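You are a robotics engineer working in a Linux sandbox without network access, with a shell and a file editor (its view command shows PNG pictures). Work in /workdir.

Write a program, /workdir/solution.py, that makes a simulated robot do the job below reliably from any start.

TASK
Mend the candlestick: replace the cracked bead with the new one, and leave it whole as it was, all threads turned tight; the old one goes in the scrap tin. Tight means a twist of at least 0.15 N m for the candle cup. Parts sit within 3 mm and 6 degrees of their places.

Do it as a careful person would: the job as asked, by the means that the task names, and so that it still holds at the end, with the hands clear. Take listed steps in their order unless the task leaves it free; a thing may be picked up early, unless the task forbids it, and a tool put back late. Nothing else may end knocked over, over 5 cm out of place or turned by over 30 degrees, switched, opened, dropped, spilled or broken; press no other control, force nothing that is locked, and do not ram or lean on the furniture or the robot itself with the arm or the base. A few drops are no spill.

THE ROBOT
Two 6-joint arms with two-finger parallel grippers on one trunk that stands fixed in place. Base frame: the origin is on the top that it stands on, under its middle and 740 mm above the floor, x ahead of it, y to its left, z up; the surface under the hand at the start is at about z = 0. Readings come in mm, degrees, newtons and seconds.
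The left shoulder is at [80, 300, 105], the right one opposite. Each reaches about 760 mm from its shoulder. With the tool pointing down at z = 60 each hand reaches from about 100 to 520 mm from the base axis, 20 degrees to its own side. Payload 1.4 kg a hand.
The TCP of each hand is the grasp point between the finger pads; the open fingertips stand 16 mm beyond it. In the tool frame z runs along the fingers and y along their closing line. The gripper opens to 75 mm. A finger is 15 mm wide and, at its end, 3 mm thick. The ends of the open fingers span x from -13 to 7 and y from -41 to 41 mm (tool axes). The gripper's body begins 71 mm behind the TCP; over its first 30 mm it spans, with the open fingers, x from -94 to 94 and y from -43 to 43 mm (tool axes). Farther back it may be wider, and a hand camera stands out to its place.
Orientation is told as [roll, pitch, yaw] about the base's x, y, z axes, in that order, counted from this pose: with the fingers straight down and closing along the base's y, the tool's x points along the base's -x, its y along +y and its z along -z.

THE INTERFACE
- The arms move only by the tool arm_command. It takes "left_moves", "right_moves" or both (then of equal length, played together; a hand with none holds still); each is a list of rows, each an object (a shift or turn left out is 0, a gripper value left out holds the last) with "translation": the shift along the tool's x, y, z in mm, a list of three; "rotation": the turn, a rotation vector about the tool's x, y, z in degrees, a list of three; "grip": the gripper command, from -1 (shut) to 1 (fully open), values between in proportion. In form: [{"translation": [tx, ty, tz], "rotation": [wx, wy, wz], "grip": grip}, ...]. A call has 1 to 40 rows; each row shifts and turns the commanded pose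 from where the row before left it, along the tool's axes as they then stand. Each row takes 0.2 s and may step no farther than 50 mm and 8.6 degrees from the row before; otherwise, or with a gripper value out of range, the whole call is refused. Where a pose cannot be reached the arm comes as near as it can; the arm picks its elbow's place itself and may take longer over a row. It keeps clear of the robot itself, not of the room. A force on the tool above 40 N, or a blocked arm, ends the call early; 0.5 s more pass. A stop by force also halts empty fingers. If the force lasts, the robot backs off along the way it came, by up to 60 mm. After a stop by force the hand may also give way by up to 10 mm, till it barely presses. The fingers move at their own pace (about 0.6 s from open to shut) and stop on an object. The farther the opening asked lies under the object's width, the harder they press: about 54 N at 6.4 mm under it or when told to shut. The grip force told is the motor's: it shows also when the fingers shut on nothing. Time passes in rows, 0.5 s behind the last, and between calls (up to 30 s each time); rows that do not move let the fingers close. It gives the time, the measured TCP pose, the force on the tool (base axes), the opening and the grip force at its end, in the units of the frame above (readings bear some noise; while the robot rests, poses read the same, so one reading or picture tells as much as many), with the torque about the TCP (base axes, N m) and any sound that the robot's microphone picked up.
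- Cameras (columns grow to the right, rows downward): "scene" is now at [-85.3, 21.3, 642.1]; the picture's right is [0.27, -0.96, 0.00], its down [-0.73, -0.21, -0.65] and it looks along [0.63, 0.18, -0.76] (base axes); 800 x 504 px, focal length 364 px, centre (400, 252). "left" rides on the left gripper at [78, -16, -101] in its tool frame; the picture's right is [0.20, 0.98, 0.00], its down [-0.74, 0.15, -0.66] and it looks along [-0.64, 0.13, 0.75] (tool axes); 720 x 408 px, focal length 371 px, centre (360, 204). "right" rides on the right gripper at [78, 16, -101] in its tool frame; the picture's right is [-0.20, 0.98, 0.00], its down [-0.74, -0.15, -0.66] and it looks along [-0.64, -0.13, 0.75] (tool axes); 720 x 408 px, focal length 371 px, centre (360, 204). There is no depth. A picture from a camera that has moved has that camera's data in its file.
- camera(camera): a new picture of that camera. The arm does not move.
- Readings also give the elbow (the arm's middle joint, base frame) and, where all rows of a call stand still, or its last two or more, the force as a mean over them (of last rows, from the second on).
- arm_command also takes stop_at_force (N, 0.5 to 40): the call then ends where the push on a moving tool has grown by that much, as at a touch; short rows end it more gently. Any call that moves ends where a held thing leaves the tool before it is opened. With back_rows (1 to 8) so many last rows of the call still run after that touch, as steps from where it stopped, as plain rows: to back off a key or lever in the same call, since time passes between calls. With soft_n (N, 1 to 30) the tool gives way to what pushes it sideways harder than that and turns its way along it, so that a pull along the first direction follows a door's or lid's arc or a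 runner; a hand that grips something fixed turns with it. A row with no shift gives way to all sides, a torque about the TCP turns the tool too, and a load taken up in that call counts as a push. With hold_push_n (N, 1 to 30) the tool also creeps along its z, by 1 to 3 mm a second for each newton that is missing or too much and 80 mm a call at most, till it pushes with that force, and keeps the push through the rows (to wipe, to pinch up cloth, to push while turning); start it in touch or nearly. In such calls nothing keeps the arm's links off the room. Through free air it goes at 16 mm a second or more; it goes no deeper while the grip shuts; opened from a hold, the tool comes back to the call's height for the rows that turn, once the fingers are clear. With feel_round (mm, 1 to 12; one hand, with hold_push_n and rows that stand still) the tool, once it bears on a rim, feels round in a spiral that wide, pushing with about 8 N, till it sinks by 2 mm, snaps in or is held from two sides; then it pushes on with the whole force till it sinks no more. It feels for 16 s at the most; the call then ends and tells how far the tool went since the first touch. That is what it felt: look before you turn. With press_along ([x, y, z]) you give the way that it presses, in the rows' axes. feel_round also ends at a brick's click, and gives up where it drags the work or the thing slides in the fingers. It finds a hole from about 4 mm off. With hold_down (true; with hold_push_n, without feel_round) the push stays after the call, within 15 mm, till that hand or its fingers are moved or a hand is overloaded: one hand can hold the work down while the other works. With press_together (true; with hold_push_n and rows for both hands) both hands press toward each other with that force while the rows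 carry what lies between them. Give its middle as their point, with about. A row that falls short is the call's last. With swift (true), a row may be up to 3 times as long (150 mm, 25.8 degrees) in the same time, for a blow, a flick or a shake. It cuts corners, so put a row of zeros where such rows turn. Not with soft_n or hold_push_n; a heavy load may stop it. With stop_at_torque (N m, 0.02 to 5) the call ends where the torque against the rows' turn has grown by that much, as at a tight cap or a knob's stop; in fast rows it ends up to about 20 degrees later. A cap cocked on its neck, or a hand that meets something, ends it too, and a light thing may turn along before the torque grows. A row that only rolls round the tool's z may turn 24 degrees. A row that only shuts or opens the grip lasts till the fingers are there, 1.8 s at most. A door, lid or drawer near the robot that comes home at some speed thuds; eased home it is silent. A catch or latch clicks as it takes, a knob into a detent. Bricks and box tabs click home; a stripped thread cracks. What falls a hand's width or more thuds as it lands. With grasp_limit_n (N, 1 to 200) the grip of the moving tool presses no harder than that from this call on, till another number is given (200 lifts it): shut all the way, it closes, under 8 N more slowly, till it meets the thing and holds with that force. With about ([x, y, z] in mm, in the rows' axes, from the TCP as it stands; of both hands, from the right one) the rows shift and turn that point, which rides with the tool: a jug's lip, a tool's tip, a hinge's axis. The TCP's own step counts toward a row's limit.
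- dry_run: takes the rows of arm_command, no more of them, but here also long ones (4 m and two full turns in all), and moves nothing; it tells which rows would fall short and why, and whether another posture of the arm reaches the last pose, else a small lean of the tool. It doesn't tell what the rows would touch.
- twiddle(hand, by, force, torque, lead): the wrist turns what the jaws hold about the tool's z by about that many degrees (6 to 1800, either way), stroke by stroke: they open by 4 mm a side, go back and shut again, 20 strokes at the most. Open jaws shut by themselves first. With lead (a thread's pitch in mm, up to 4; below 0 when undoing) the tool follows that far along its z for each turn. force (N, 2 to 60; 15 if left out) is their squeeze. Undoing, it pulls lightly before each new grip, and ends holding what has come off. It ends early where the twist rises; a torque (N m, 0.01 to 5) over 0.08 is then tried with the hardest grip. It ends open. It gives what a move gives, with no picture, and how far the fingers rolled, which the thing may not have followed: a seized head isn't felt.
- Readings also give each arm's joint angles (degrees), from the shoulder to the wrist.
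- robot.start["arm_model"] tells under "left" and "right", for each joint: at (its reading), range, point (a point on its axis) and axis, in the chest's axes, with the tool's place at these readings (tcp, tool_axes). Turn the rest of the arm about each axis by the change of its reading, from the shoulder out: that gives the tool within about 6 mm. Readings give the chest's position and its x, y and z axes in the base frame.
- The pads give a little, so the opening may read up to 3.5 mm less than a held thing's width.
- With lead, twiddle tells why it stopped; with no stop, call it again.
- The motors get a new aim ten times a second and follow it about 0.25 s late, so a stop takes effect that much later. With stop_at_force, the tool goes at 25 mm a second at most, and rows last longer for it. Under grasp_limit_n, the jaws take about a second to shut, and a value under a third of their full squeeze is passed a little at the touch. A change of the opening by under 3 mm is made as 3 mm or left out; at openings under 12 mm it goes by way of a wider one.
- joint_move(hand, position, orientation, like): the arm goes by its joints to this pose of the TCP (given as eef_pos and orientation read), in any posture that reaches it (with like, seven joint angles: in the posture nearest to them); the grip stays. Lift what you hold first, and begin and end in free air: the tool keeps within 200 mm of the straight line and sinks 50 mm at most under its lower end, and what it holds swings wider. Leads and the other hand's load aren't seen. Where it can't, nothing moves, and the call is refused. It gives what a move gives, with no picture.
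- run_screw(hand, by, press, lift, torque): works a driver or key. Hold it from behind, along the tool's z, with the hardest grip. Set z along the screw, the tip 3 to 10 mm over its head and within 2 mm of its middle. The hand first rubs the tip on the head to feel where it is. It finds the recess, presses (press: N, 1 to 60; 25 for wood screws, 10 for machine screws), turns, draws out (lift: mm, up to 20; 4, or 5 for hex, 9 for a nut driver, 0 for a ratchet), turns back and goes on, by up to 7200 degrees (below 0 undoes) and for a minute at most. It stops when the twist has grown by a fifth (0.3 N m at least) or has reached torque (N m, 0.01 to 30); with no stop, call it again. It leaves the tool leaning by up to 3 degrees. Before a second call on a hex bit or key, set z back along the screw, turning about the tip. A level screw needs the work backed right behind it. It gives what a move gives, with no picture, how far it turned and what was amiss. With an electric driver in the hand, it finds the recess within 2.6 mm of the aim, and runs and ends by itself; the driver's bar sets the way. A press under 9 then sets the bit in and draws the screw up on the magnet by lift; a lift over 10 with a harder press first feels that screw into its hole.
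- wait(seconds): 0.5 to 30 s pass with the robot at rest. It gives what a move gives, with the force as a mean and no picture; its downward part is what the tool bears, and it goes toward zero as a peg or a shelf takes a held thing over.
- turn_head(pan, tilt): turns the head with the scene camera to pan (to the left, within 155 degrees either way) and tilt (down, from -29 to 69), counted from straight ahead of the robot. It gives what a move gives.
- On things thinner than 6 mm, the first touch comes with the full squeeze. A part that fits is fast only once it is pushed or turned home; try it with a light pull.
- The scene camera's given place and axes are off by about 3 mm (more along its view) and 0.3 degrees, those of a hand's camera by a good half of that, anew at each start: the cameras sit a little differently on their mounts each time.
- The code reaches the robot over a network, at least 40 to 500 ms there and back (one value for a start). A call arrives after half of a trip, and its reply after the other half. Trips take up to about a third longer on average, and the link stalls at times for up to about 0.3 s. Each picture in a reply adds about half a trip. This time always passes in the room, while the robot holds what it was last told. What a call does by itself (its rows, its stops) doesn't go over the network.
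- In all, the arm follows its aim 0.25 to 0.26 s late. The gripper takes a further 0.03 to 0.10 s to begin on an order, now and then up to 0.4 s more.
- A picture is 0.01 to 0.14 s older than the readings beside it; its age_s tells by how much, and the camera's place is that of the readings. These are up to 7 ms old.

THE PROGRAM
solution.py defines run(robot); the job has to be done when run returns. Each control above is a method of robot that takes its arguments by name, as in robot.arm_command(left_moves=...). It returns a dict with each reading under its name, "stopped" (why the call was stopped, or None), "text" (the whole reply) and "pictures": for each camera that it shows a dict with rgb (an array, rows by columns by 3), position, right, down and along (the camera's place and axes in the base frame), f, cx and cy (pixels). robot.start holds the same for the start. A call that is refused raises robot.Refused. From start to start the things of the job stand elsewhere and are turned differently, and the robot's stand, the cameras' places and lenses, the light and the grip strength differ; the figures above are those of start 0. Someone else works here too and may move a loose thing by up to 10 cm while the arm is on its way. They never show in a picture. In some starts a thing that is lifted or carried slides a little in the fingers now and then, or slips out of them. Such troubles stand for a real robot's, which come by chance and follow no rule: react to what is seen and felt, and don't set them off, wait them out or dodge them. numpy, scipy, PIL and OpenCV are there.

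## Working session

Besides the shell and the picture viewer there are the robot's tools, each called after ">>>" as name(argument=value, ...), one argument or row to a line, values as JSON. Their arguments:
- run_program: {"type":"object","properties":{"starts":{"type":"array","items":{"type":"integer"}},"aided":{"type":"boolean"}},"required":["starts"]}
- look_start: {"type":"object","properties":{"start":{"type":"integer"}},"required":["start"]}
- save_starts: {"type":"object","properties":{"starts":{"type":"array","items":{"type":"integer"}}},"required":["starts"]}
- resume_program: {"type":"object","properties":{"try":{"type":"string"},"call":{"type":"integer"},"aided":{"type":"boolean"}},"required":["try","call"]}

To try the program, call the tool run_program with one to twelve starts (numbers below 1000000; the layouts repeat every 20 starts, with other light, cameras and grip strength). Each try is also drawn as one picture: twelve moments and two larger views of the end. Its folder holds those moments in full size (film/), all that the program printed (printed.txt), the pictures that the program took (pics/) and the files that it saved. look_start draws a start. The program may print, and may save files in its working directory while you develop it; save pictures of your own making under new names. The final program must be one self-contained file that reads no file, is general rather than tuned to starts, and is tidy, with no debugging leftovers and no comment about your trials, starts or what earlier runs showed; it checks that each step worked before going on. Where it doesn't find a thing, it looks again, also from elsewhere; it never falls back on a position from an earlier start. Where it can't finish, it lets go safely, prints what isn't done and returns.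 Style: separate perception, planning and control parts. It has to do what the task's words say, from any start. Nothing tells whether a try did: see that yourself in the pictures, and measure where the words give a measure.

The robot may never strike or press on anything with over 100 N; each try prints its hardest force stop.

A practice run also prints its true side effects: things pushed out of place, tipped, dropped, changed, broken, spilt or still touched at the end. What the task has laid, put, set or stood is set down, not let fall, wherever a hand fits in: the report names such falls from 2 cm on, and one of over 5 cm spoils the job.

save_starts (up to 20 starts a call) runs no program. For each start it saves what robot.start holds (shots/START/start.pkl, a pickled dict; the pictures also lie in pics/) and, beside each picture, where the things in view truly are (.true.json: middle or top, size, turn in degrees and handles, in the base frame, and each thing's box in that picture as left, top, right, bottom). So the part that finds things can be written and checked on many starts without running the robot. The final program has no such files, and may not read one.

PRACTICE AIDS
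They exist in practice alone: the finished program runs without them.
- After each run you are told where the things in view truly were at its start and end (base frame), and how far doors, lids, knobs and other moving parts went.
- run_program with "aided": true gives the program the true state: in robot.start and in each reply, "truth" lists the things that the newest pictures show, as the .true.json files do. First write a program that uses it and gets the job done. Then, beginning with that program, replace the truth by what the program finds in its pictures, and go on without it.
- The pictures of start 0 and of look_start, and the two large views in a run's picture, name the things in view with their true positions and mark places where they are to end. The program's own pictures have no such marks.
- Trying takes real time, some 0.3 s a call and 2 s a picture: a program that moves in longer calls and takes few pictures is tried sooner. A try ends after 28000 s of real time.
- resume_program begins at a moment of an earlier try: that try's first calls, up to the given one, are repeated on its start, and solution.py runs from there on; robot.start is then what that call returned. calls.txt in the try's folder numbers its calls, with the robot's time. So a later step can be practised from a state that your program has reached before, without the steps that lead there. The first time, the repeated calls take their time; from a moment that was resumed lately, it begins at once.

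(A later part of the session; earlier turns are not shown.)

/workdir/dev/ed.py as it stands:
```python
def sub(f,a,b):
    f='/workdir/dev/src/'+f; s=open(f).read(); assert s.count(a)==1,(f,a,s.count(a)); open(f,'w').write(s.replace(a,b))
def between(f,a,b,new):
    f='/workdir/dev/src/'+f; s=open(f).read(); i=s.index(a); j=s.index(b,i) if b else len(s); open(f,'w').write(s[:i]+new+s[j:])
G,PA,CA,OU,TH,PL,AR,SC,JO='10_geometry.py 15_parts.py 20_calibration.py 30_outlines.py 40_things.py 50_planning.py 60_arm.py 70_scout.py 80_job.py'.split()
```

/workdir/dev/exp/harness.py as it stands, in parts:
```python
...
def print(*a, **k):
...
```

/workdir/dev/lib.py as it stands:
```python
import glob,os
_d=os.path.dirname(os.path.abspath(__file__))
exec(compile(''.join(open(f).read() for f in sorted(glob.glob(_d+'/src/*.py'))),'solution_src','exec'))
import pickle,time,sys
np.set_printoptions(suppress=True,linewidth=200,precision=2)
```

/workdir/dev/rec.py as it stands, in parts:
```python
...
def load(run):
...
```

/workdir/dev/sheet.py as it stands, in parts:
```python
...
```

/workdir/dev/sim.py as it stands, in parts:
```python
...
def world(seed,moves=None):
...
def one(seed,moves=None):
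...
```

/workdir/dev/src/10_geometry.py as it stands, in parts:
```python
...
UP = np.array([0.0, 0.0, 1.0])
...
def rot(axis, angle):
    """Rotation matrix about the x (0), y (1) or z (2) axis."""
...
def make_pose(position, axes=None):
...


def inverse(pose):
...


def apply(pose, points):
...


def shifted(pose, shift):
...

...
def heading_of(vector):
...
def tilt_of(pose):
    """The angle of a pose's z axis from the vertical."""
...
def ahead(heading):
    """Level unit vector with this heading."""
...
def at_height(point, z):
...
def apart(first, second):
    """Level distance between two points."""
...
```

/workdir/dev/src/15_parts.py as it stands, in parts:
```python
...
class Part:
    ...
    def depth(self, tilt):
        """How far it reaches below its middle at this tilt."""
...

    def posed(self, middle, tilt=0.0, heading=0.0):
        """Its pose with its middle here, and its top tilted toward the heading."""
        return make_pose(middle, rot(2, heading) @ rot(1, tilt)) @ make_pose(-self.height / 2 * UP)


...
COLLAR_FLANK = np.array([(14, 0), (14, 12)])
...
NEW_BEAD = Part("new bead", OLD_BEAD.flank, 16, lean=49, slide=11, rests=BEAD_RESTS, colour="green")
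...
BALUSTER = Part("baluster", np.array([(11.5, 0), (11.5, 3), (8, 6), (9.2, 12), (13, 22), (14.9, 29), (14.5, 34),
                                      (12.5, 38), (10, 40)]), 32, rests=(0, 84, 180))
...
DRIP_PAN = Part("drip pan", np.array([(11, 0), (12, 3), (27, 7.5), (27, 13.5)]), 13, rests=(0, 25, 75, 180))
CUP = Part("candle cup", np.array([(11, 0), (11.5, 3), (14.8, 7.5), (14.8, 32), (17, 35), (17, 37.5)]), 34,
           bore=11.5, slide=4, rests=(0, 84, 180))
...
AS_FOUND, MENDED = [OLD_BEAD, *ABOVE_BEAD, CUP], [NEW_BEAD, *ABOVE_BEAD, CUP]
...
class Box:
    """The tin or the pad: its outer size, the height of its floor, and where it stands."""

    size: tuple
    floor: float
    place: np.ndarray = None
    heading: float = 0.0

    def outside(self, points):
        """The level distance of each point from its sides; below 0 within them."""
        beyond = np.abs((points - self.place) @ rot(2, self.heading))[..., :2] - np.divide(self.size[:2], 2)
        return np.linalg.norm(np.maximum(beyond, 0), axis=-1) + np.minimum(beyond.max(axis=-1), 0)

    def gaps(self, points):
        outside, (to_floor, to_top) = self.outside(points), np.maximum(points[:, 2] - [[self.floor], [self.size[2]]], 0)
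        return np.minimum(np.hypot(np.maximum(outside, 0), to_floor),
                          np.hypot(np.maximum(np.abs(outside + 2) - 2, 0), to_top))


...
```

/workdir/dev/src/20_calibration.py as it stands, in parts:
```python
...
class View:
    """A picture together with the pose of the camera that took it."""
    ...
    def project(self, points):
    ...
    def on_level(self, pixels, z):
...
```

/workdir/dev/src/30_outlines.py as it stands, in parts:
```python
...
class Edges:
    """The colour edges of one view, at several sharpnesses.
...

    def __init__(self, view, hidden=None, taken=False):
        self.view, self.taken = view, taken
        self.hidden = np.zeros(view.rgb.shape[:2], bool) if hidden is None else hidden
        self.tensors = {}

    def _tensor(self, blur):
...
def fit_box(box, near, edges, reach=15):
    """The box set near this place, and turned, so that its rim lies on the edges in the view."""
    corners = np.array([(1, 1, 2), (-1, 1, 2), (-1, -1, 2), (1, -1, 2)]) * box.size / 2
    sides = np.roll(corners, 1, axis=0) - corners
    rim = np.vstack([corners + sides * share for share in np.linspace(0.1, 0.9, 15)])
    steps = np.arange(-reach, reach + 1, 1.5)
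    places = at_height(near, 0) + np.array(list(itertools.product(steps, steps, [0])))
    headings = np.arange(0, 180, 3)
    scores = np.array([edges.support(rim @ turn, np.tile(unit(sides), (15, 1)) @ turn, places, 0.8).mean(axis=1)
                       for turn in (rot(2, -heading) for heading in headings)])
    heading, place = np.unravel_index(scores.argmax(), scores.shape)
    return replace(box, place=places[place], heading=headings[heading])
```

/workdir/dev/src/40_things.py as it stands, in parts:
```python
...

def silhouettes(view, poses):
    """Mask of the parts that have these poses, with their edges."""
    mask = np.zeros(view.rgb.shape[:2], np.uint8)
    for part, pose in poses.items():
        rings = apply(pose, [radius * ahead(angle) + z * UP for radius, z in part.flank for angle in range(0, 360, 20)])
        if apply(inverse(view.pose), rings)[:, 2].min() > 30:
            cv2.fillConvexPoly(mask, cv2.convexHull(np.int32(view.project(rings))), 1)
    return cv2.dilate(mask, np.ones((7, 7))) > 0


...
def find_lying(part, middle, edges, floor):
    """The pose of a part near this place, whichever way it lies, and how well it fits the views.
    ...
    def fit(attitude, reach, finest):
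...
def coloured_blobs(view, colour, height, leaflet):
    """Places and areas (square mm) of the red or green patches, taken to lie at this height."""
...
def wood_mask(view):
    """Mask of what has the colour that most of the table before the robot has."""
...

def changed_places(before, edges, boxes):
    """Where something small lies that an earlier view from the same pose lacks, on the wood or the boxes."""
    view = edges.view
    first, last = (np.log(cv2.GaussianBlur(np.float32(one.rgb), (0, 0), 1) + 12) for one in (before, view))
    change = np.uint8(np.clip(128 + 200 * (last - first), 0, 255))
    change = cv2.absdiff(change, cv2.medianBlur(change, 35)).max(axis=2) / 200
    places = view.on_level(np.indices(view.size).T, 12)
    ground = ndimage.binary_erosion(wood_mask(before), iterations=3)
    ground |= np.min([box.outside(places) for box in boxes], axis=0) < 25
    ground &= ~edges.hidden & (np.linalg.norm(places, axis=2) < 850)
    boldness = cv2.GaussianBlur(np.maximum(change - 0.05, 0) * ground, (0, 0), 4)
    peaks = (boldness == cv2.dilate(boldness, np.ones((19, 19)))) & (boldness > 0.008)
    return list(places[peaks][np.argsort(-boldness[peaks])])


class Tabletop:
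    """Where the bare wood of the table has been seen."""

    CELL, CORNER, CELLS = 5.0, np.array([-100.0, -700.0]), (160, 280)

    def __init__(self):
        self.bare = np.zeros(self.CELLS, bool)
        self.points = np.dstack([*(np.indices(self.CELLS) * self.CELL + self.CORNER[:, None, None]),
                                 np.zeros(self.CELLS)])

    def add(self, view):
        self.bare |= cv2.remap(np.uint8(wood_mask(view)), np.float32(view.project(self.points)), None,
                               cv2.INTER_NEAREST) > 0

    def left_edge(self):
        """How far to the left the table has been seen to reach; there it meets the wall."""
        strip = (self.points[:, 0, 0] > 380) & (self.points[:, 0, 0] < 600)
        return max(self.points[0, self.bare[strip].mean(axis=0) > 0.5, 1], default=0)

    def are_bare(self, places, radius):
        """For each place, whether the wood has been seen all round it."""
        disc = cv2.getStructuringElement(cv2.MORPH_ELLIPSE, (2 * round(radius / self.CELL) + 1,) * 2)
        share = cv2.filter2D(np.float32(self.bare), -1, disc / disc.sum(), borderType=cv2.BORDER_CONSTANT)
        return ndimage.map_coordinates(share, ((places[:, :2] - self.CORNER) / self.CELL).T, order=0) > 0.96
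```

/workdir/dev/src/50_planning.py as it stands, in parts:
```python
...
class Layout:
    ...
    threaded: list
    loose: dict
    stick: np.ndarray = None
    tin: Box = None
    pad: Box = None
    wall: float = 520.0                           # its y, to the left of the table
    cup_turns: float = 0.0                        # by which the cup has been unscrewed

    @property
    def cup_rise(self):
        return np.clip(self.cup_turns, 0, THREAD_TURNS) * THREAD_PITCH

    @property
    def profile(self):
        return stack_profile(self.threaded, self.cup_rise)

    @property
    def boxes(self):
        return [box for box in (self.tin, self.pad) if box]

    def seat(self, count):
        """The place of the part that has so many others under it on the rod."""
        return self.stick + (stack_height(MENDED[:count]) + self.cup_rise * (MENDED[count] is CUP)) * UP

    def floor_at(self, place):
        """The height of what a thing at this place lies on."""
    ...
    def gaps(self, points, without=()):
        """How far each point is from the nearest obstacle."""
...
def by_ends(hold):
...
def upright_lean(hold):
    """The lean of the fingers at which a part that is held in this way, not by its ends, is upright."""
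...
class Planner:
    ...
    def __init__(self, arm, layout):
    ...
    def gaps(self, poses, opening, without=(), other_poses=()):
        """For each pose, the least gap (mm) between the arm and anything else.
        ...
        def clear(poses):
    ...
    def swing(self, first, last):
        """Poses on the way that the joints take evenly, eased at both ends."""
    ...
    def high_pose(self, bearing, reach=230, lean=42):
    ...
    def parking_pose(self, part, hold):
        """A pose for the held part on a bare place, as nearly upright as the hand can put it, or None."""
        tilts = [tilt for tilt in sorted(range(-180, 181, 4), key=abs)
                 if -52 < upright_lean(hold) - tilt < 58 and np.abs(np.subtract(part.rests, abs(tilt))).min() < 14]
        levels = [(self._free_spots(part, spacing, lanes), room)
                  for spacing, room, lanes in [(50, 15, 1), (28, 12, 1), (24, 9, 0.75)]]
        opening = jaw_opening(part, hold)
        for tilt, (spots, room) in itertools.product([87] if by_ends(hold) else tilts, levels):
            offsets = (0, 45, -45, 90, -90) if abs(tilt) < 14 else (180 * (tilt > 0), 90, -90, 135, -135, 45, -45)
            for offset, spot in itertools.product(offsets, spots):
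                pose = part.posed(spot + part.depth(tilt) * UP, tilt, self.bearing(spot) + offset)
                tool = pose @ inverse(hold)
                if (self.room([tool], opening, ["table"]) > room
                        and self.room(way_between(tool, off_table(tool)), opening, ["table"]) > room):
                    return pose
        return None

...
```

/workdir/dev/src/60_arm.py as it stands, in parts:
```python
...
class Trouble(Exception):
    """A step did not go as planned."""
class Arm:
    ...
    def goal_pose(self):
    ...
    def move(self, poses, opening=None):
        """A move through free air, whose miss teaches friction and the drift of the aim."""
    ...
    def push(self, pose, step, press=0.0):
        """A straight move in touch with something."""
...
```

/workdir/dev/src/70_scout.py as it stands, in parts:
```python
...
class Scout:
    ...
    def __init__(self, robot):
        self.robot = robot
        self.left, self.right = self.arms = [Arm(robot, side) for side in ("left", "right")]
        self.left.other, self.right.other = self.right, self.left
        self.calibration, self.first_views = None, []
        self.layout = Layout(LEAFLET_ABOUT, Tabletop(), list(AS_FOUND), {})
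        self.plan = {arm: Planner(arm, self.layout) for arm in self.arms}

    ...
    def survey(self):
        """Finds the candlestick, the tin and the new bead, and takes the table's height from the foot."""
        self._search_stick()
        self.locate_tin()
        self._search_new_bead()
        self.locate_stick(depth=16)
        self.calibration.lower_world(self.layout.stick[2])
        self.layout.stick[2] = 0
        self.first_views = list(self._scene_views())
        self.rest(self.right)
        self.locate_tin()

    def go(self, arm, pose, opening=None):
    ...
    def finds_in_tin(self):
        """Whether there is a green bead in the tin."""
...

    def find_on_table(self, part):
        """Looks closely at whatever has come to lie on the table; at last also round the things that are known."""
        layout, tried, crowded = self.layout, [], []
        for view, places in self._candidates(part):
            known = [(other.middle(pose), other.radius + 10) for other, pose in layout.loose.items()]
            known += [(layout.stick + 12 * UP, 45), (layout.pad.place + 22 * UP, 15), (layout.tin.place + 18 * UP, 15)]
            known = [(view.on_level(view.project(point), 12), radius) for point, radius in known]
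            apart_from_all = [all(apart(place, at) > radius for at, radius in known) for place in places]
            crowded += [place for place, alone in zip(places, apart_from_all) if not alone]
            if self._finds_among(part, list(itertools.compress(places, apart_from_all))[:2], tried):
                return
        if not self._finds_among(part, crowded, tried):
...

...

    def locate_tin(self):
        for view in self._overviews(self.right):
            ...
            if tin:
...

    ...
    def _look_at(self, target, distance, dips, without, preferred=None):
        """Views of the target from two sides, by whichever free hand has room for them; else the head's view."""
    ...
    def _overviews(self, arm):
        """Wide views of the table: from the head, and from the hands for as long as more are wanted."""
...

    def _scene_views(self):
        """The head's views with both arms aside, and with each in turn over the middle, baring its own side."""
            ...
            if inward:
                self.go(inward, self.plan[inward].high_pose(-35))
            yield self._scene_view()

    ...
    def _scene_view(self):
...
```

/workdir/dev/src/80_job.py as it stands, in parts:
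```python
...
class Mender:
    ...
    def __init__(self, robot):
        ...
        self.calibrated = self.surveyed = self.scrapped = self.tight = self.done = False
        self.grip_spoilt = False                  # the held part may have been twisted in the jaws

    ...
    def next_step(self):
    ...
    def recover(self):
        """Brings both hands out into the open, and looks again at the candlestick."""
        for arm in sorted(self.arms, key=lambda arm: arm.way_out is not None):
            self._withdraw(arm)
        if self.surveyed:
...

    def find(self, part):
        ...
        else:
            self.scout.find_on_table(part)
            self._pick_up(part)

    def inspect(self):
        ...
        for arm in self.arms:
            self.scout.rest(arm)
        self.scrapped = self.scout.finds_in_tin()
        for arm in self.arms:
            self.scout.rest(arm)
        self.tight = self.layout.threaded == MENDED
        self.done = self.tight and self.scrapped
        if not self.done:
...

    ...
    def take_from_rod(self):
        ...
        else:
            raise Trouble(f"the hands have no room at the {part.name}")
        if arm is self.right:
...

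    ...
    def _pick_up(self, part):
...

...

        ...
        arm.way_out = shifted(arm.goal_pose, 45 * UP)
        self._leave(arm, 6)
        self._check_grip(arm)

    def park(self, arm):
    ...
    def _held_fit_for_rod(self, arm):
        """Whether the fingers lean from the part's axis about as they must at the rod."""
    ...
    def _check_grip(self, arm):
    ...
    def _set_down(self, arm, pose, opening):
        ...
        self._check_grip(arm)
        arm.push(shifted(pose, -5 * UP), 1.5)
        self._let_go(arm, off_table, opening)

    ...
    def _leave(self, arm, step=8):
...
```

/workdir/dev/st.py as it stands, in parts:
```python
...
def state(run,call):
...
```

View /tmp/o.png

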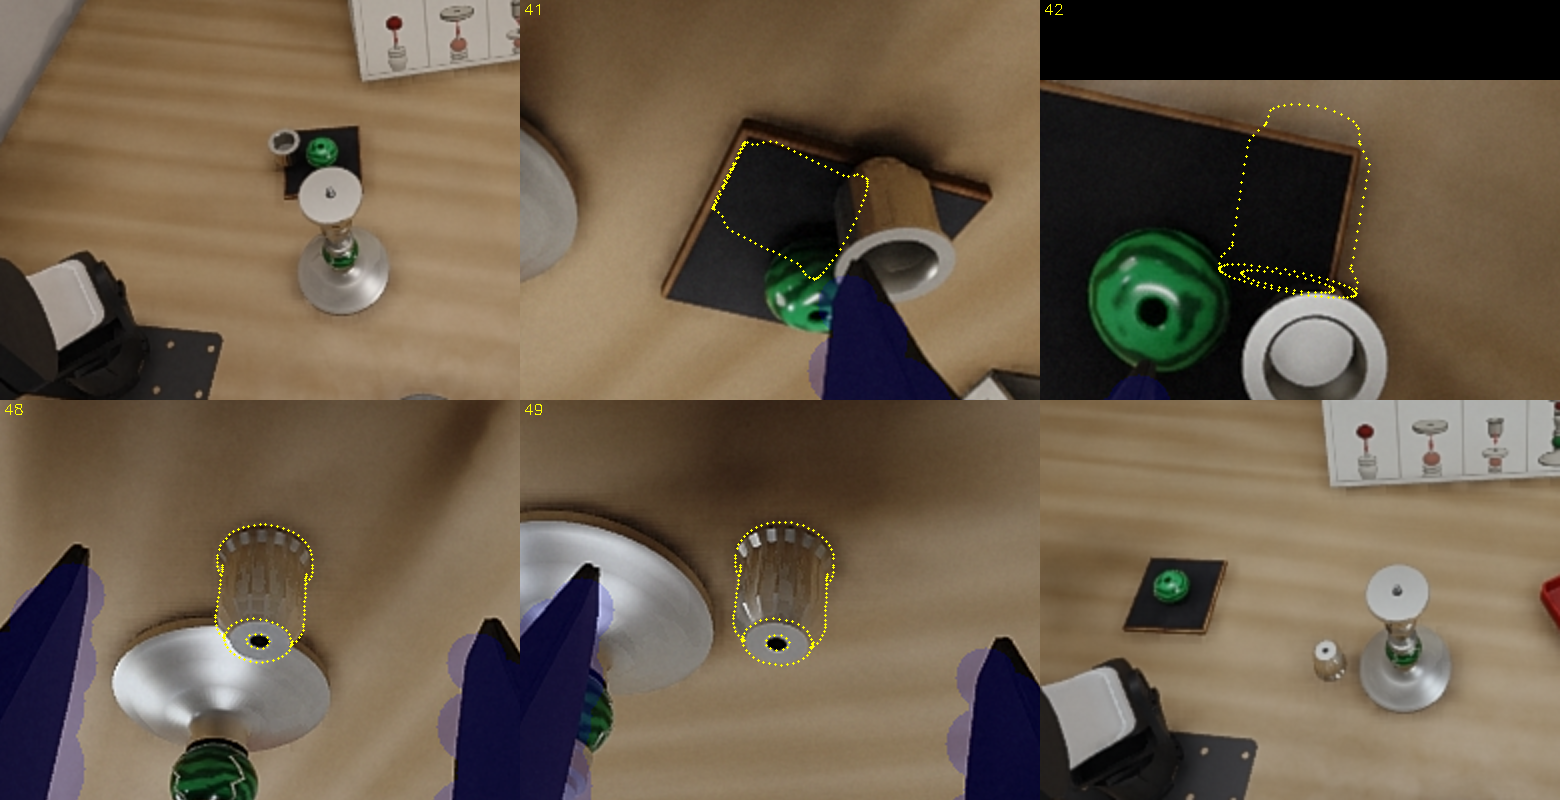

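```bash
cd /workdir/dev; cat > /tmp/e.py <<'E'
from st import *
from rec import load, Image
REC,files=load('045_start49'); R,M=state('045_start49',155)
b=View.__new__(View); vars(b).update(REC['first'][0]); v=copy.copy(b); v.rgb=np.array(Image.open(files[37]).convert('RGB'))
first, last = (np.log(cv2.GaussianBlur(np.float32(one.rgb), (0, 0), 1) + 12) for one in (b, v))
change = np.uint8(np.clip(128 + 200 * (last - first), 0, 255)); c0=change
change = cv2.absdiff(change, cv2.medianBlur(change, 35)).max(axis=2) / 200
bold=cv2.GaussianBlur(np.maximum(change - 0.05, 0), (0, 0), 4)
g=lambda x:np.dstack([np.uint8(np.clip(x,0,255))]*3)
places = v.on_level(np.indices(v.size).T, 12)
ground = ndimage.binary_erosion(wood_mask(b), iterations=3)
ground |= np.min([box.outside(places) for box in M.layout.boxes], axis=0) < 25
print(M.layout.pad, changed_places(b,Edges(v),M.layout.boxes)[:6])
cv2.imwrite('/tmp/o.png',cv2.resize(np.hstack([x[250:400,290:420] for x in (b.rgb,v.rgb,g(bold*600),g(ground*255))]),None,fx=3,fy=3)[...,::-1])
E
./py /tmp/e.py
```

```text
Box(size=(90, 90, 8), floor=8, place=array([280.5, 127.7,   0. ]), heading=np.int64(9)) [array([277.42, 133.88,  12.  ]), array([ 496.51, -656.14,   12.  ]), array([233.53, 117.53,  12.  ]), array([ 117.9 , -539.94,   12.  ]), array([   3.96, -375.66,   12.  ]), array([ 307.59, -566.34,   12.  ])]
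```

View /tmp/o.png

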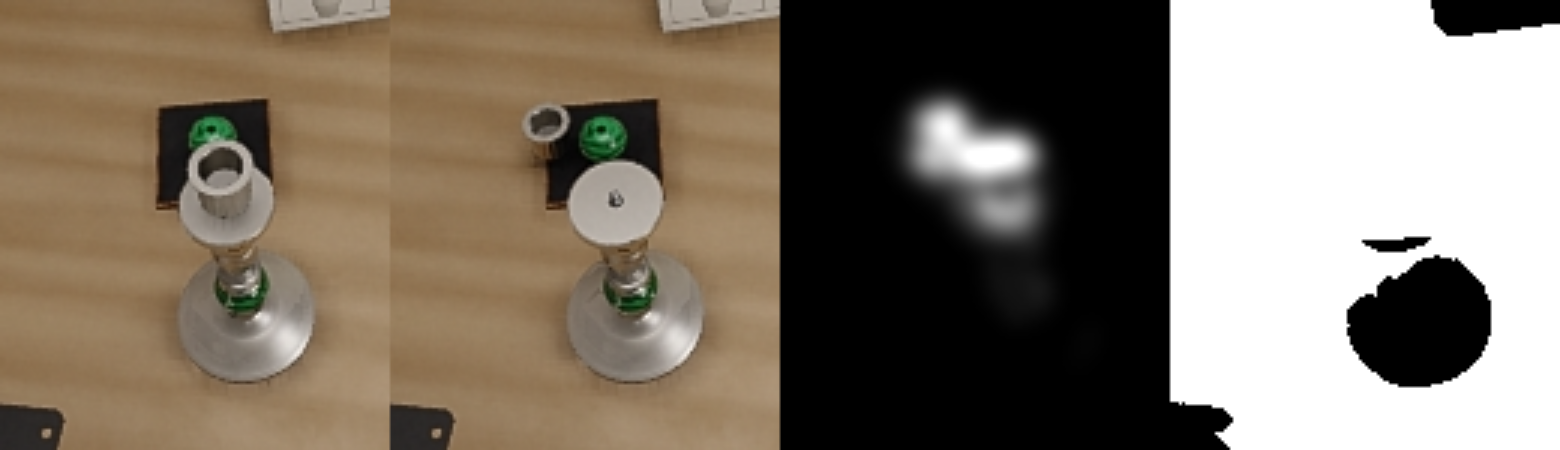

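```bash
cd /workdir/dev; cp -r src bak/src_045; python - <<'E'
from ed import *
# --- perception
sub(TH,'''def silhouettes(view, poses):
    """Mask of the parts that have these poses, with their edges."""
    mask = np.zeros(view.rgb.shape[:2], np.uint8)
    for part, pose in poses.items():
        rings = apply(pose, [radius * ahead(angle) + z * UP for radius, z in part.flank for angle in range(0, 360, 20)])
        if apply(inverse(view.pose), rings)[:, 2].min() > 30:
            cv2.fillConvexPoly(mask, cv2.convexHull(np.int32(view.project(rings))), 1)
    return''','''def silhouettes(view, poses, boxes=()):
    """Mask of the parts that have these poses, with their edges, and of the rims of the boxes."""
    mask = np.zeros(view.rgb.shape[:2], np.uint8)
    bodies = [apply(pose, [radius * ahead(angle) + z * UP for radius, z in part.flank for angle in range(0, 360, 20)])
              for part, pose in poses.items()]
    bodies += [np.vstack([side, side - 8 * UP]) for box in boxes for side in box.rim]
    for points in bodies:
        if apply(inverse(view.pose), points)[:, 2].min() > 30:
            cv2.fillConvexPoly(mask, cv2.convexHull(np.int32(view.project(points))), 1)
    return''')
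between(TH,'def changed_places','class Tabletop','''def changed_places(before, after, boxes):
    """Where something small lies that an earlier view from the same pose lacks, on the wood or the boxes."""
    first, last = (np.log(cv2.GaussianBlur(np.float32(one.view.rgb), (0, 0), 1) + 12) for one in (before, after))
    change = np.uint8(np.clip(128 + 200 * (last - first), 0, 255))
    change = cv2.absdiff(change, cv2.medianBlur(change, 35)).max(axis=2) / 200
    places = after.view.on_level(np.indices(after.view.size).T, 12)
    ground = ndimage.binary_erosion(wood_mask(before.view), iterations=3)
    ground |= np.min([box.outside(places) for box in boxes], axis=0) < 25
    boldness = cv2.GaussianBlur(np.maximum(change - 0.05, 0) * (ground & ~before.hidden & ~before.taken), (0, 0), 4)
    peaks = (boldness == cv2.dilate(boldness, np.ones((15, 15)))) & (boldness > 0.008)
    return list(places[peaks][np.argsort(-boldness[peaks])])


''')
sub(PA,'''    def outside(self, points):''','''    @property
    def rim(self):
        """The ends of its four upper edges."""
        corners = np.array([(1, 1, 2), (-1, 1, 2), (-1, -1, 2), (1, -1, 2)]) * self.size / 2
        corners = self.place + corners @ rot(2, -self.heading)
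        return np.stack([corners, np.roll(corners, 1, axis=0)], axis=1)

    def outside(self, points):''')
sub(PA,'    place: np.ndarray = None\n','    place: np.ndarray = (0, 0, 0)\n')
sub(OU,'''    corners = np.array([(1, 1, 2), (-1, 1, 2), (-1, -1, 2), (1, -1, 2)]) * box.size / 2
    sides = np.roll(corners, 1, axis=0) - corners
''','''    corners, sides = box.rim[:, 0], box.rim[:, 1] - box.rim[:, 0]
''')
sub(OU,'''    def __init__(self, view, hidden=None, taken=False):
        self.view, self.taken = view, taken
        self.hidden = np.zeros(view.rgb.shape[:2], bool) if hidden is None else hidden
        self.tensors = {}
''','''    def __init__(self, view, hidden, taken=False):
        self.view, self.hidden, self.taken = view, hidden, taken
        self.tensors = {}

    def without(self, taken):
        return Edges(self.view, self.hidden, taken)
''')
# --- planning
sub(PL,'''    def seat(self, count):''','''    @property
    def poses(self):
        """Those of all the parts that are known, on the rod or loose."""
        return {part: make_pose(self.seat(n)) for n, part in enumerate(self.threaded)} | self.loose

    def seat(self, count):''')
# --- scout
sub(SC,'''        self.calibration, self.first_views = None, []
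''','''        self.calibration, self.first_views = None, []
        self.leads = []                           # where a lost part was taken to be, since one was last picked up
''')
sub(SC,'''        self.first_views = list(self._scene_views())
''','''        self.first_views = [edges.without(silhouettes(edges.view, self.layout.poses)) for edges in self._scene_edges()]
''')
between(SC,'    def find_on_table(self, part):','    def locate_tin(self):','''    def find_on_table(self, part, lost_at):
        """Looks closely at each place within reach where a lost part may lie."""
        tried = []
        for place in self._likely_places(part, lost_at):
            if (all(apart(place, other) > 25 for other in tried)
                    and min(apart(place, arm.model.base) for arm in self.arms) < 600):
                tried.append(at_height(place, 12))
                with contextlib.suppress(Trouble):
                    if self._finds_near(part, tried[-1]):
                        return
        self.leads = []
        raise Trouble(f"the {part.name} was not found")

    def _likely_places(self, part, lost_at):
        """Under a low hand; wherever something new shows, last if close to a known thing; all round about."""
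        layout, crowded = self.layout, []
        if lost_at[2] < 100:
            yield lost_at
        for view, places in self._candidates(part):
            known = [(other.middle(pose), other.radius + 10) for other, pose in layout.loose.items()]
            known += [(layout.stick + 12 * UP, 45), (layout.tin.place + 18 * UP, 15)]
            known = [(view.on_level(view.project(point), 12), radius) for point, radius in known]
            alone = [all(apart(place, at) > radius for at, radius in known) for place in places]
            crowded += itertools.compress(places, np.logical_not(alone))
            yield from itertools.islice(itertools.compress(places, alone), 3)
        yield from crowded
        yield from (lost_at + 80 * ring * ahead(60 * n / ring) for ring in (1, 2) for n in range(6 * ring))

    def _candidates(self, part):
        """Views, each with the places in it where a lost part may lie."""
        if part.colour != "silver":
            for view in self._overviews(self.left):
                yield view, [place for place, area in coloured_blobs(view, part.colour, 12, self.layout.leaflet)
                             if area < 4000]
        for before, after in zip(self.first_views, self._scene_edges()):
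            yield after.view, changed_places(before, after, self.layout.boxes)

    def _finds_near(self, part, place):
        """Whether a close look shows a lost part about this place, and not another one that has been moved."""
        layout, loose = self.layout, self.layout.loose
        edges = self._look_at(place, 260, self.TABLE_DIPS[1:], list(loose))
        rest = [one.without(silhouettes(one.view, layout.poses, layout.boxes)) for one in edges]
        centres = [place] + [place + 30 * ahead(angle) for angle in range(0, 360, 60)]
        fits = [find_lying(part, centre, rest, layout.floor_at(centre)) for centre in centres]
        pose, score = max(fits, key=lambda fit: fit[1] * self._may_lie_at(part, part.middle(fit[0])))
        middle = part.middle(pose)
        if score < (self.GOOD_FIT if len(edges) == 2 else self.SURE_FIT) or not self._may_lie_at(part, middle):
            return False
        fits = {other: find_lying(other, middle, edges, layout.floor_at(middle)) for other in [part, *loose]
                if other is part or (other.colour == part.colour and other.flank is not part.flank)}
        winner = max(fits, key=lambda other: fits[other][1] * (1.15 if other is part else 1))
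        loose[winner] = pose if winner is part else fits[winner][0]
        self.leads.append(middle)
        return winner is part

    def _may_lie_at(self, part, middle):
        """A lead is followed only once, and a green bead in the tin is the cracked one."""
        return (all(apart(middle, lead) > 12 for lead in self.leads)
                and (part is not NEW_BEAD or self.layout.tin.outside(middle) > 0))

''')
sub(SC,'def _scene_views(self):','def _scene_edges(self):')
sub(SC,'''                self.go(inward, self.plan[inward].high_pose(-35))
            yield self._scene_view()''','''                self.go(inward, self.plan[inward].high_pose(-35))
            yield self.edges(self._scene_view())''')
# --- job
sub(JO,'''        self.grip_spoilt = False                  # the held''','''        self.mishap = None                        # where the working hand was at the last trouble
        self.grip_spoilt = False                  # the held''')
sub(JO,'''        for arm in sorted(self.arms, key=lambda arm: arm.way_out is not None):
''','''        self.mishap = min((arm.pose[:3, 3] for arm in self.arms), key=lambda place: place[2])
        for arm in sorted(self.arms, key=lambda arm: arm.way_out is not None):
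''')
sub(JO,'self.scout.find_on_table(part)','self.scout.find_on_table(part, self.mishap)')
sub(JO,'''        self._leave(arm, 6)
        self._check_grip(arm)
''','''        self.scout.leads = []
        self._leave(arm, 6)
        self._check_grip(arm)
''')
sub(JO,'''        arm.push(shifted(pose, -5 * UP), 1.5)
''','''        for height in range(3, -8, -2):
            arm.push(shifted(pose, height * UP), 1.5)
            if arm.pose[2, 3] > arm.goal_pose[2, 3] + 2.5:
                break
''')
E
grep -n "Edges(" src/*.py; grep -n "mishap" src/*.py
```

```text
src/30_outlines.py:47:        return Edges(self.view, self.hidden, taken)
src/40_things.py:59:    own, side = (Edges(view, finger_mask(view)) for view in (own_view, side_view))
src/70_scout.py:72:        return Edges(view, covered_by(view, spheres))
src/80_job.py:19:        self.mishap = None                        # where the working hand was at the last trouble
src/80_job.py:74:        self.mishap = min((arm.pose[:3, 3] for arm in self.arms), key=lambda place: place[2])
src/80_job.py:86:            self.scout.find_on_table(part, self.mishap)
```

```bash
cd /workdir/dev; python - <<'E'
from ed import *
sub(JO,'''        self.scout.rest(arm)
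        self.scrapped = self.scout.finds_in_tin()

    def thread_on''','''        self.scout.rest(arm)
        self.scrapped = self.scout.finds_in_tin()
        if not self.scrapped:
            raise Trouble("the cracked bead is not seen in the scrap tin")

    def thread_on''')
sub(PL,'''        tilts = [tilt for tilt in sorted(range(-180, 181, 4), key=abs)
                 if -52 < upright_lean(hold) - tilt < 58 and np.abs(np.subtract(part.rests, abs(tilt))).min() < 14]
''','''        tilts = [tilt for tilt in sorted(range(-180, 181, 6), key=abs)
                 if -52 < upright_lean(hold) - tilt < 58 and part.may_be_left_at(abs(tilt))]
''')
sub(PA,'''    def posed(self''','''    def may_be_left_at(self, tilt):
        """Whether it comes to rest gently from this tilt; it may tip over on to its side."""
        return np.abs(np.subtract(self.rests, tilt)).min() < 14 or 84 <= tilt <= 126

    def posed(self''')
E
cat > t55.py <<'E'
from sim import *
import collections
def settle(part,pose):
    t=tilt_of(pose)
    if t<15: return pose
    r=part.rests
    if part in(BALUSTER,CUP): t2=180 if t>140 else 84
    elif part is DRIP_PAN: t2=0 if t<84 else 75 if t<93 else 180
    elif part.flank is COLLAR_FLANK: t2=90 if abs(t-90)<20 else 0
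    else: t2=t if t<90 else 180-t
    h=heading_of(pose[:3,2])+180*(t>90 and t2<90 and part not in (BALUSTER,CUP))
    return part.posed(at_height(part.middle(pose),part.depth(t2)),t2,h)
def trial(seed,k,n):
    rng=np.random.default_rng(seed*100+k); R,M=world(seed); lay=M.layout; S=M.scout
    while not M.scrapped: M.next_step()
    base=(list(lay.threaded),dict(lay.loose)); 
    for i in range(n):
        c=int(rng.choice(7,p=[.1,.1,.25,.05,.1,.15,.25])); part=MENDED[c]; lay.threaded[:]=MENDED[:c]; lay.loose.clear(); lay.loose.update({p:v for p,v in base[1].items() if p in MENDED[c+1:]})
        for a in M.arms: a.held=None; a.way_out=None; a.move(S.plan[a].swing(a.goal_pose,S.plan[a].high_pose(35)),75)
        home=base[1][part][:3,3]
        while True:
            p=at_height(lay.stick+(home-lay.stick)*rng.uniform()+rng.normal(0,45,3),0)
            if lay.gaps(p[None]+3*UP)[0]>max(part.radius,part.height/2)+1 and p[1]<lay.wall-25 and p[0]>0 and apply(inverse(lay.leaflet),p)[2]<-25: break
        t=rng.choice([r for r in part.rests if r not in(25,75)]); lay.loose[part]=part.posed(p+part.depth(t)*UP,t,rng.uniform(0,360)*(t%180>0))
        hist=[]; t0=time.time(); res='ok'
        try:
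            for step in range(16):
                h=[a for a in M.arms if a.held]
                if h and M._held_fit_for_rod(h[0]): break
                M.next_step()
                if part in lay.loose: t1=tilt_of(lay.loose[part]); lay.loose[part]=settle(part,lay.loose[part]); hist.append(f'{t1:.0f}')
                else: h=[a for a in M.arms if a.held][0]; hist.append(h.side[0]+('E' if by_ends(h.hold) else f'{upright_lean(h.hold):.0f}'))
            else: res='LOOP'
        except Trouble as e: res='FAIL '+str(e)
        print(seed,part.name.replace(' ','_'),t,p[:2].round(),'gap',round(lay.gaps(p[None]+3*UP,[part])[0]),res,len(hist),' '.join(hist),round(time.time()-t0),flush=True)
for s in map(int,sys.argv[1:]): trial(s,0,8)
E
cat > lyall.sh <<'E'
(OMP_NUM_THREADS=1 python t55.py 0 1 2 3 4 5 6 7 8 9 > /tmp/l1 2>&1 &  OMP_NUM_THREADS=1 python t55.py 10 11 12 13 14 15 16 17 18 19 > /tmp/l2 2>&1; wait); cat /tmp/l1 /tmp/l2 > /tmp/l; wc -l /tmp/l; grep -v " ok " /tmp/l | cut -c1-170; awk '/ ok /{for(i=1;i<NF;i++)if($i=="ok")print $2,$3,$(i+1)}' /tmp/l | sort | uniq -c | awk '{printf "%s:%s:%s x%s; ",$2,$3,$4,$1}'
E
time bash lyall.sh
```

```text
Still running in the background as job /tmp/bash_jobs.1000/6d53af0b3df3 (pid 10937).
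```

```bash
cat /tmp/bash_jobs.1000/6d53af0b3df3/stdout /tmp/bash_jobs.1000/6d53af0b3df3/stderr | sed 's/the hands have no room at the/noroom/'
```

```text
109 /tmp/l
0 drip_pan 180 [431.  59.] gap 104 LOOP 16 r-138 96 r-144 102 r-144 102 r-144 102 r-144 102 r-144 102 r-144 102 r-144 102 89
0 drip_pan 180 [303.  52.] gap 51 LOOP 16 r-138 96 r-144 102 r-144 102 r-144 102 r-144 102 r-144 102 r-144 102 r-144 102 59
1 drip_pan 180 [314. -29.] gap 44 LOOP 16 l-138 96 l-138 96 l-138 96 l-138 96 l-138 96 l-138 96 l-138 96 l-138 96 45
2 drip_pan 180 [296. 153.] gap 46 LOOP 16 r-144 102 l-138 96 l-144 102 l-144 102 l-144 102 l-144 102 l-144 102 l-144 102 52
5 candle_cup 180 [355.  93.] gap 61 FAIL a place is out of the left arm's reach 4 r-138 96 r-48 0 13
7 baluster 180 [324. 193.] gap 30 LOOP 16 l-144 108 l-78 72 l-66 72 l-66 72 l-66 72 l-66 72 l-66 72 l-66 72 14
7 baluster 180 [351. 194.] gap 38 LOOP 16 l-138 102 l-78 72 l-66 72 l-66 72 l-66 72 l-66 72 l-66 72 l-66 72 14
7 baluster 180 [328. 219.] gap 33 LOOP 16 l-150 114 l-78 72 l-66 72 l-66 72 l-66 72 l-66 72 l-66 72 l-66 72 14
9 candle_cup 180 [292. 257.] gap 72 FAIL a place is out of the right arm's reach 0  1
11 candle_cup 84 [249.  13.] gap 29 LOOP 16 l-84 72 l-66 72 l-66 72 l-66 72 l-66 72 l-66 72 l-66 72 l-66 72 11
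Traceback (most recent call last):
  File "/workdir/dev/t55.py", line 36, in <module>
    for s in map(int,sys.argv[1:]): trial(s,0,8)
                                    ~~~~~^^^^^^^
  File "/workdir/dev/t55.py", line 15, in trial
    while not M.scrapped: M.next_step()
                          ~~~~~~~~~~~^^
  File "solution_src", line 1869, in next_step
  File "solution_src", line 1943, in take_from_rod
  File "solution_src", line 1604, in locate_stick
  File "solution_src", line 1774, in _look_at
  File "solution_src", line 1584, in go
lib.Trouble: the left hand has no clear way
baluster:0:1 x7; baluster:180:5 x5; baluster:180:7 x1; baluster:84:3 x7; baluster:84:5 x1; candle_cup:0:1 x7; candle_cup:0:3 x1; candle_cup:180:5 x6; candle_cup:180:7 x4; candle_cup:84:3 x3; candle_cup:84:7 x2; drip_pan:0:1 x4; drip_pan:0:3 x1; lower_collar:0:1 x6; lower_collar:90:3 x1; lower_collar:90:5 x1; new_bead:0:1 x3; new_bead:0:3 x1; new_bead:40:3 x2; new_bead:65:3 x4; new_bead:90:3 x1; new_bead:90:5 x1; red_bead:0:1 x3; red_bead:40:3 x2; red_bead:65:3 x3; red_bead:65:5 x1; red_bead:90:5 x1; red_bead:90:7 x1; upper_collar:0:1 x3; upper_collar:90:3 x2; upper_collar:90:5 x1; 
real	11m21.072s
user	12m39.659s
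sys	0m0.301s
```

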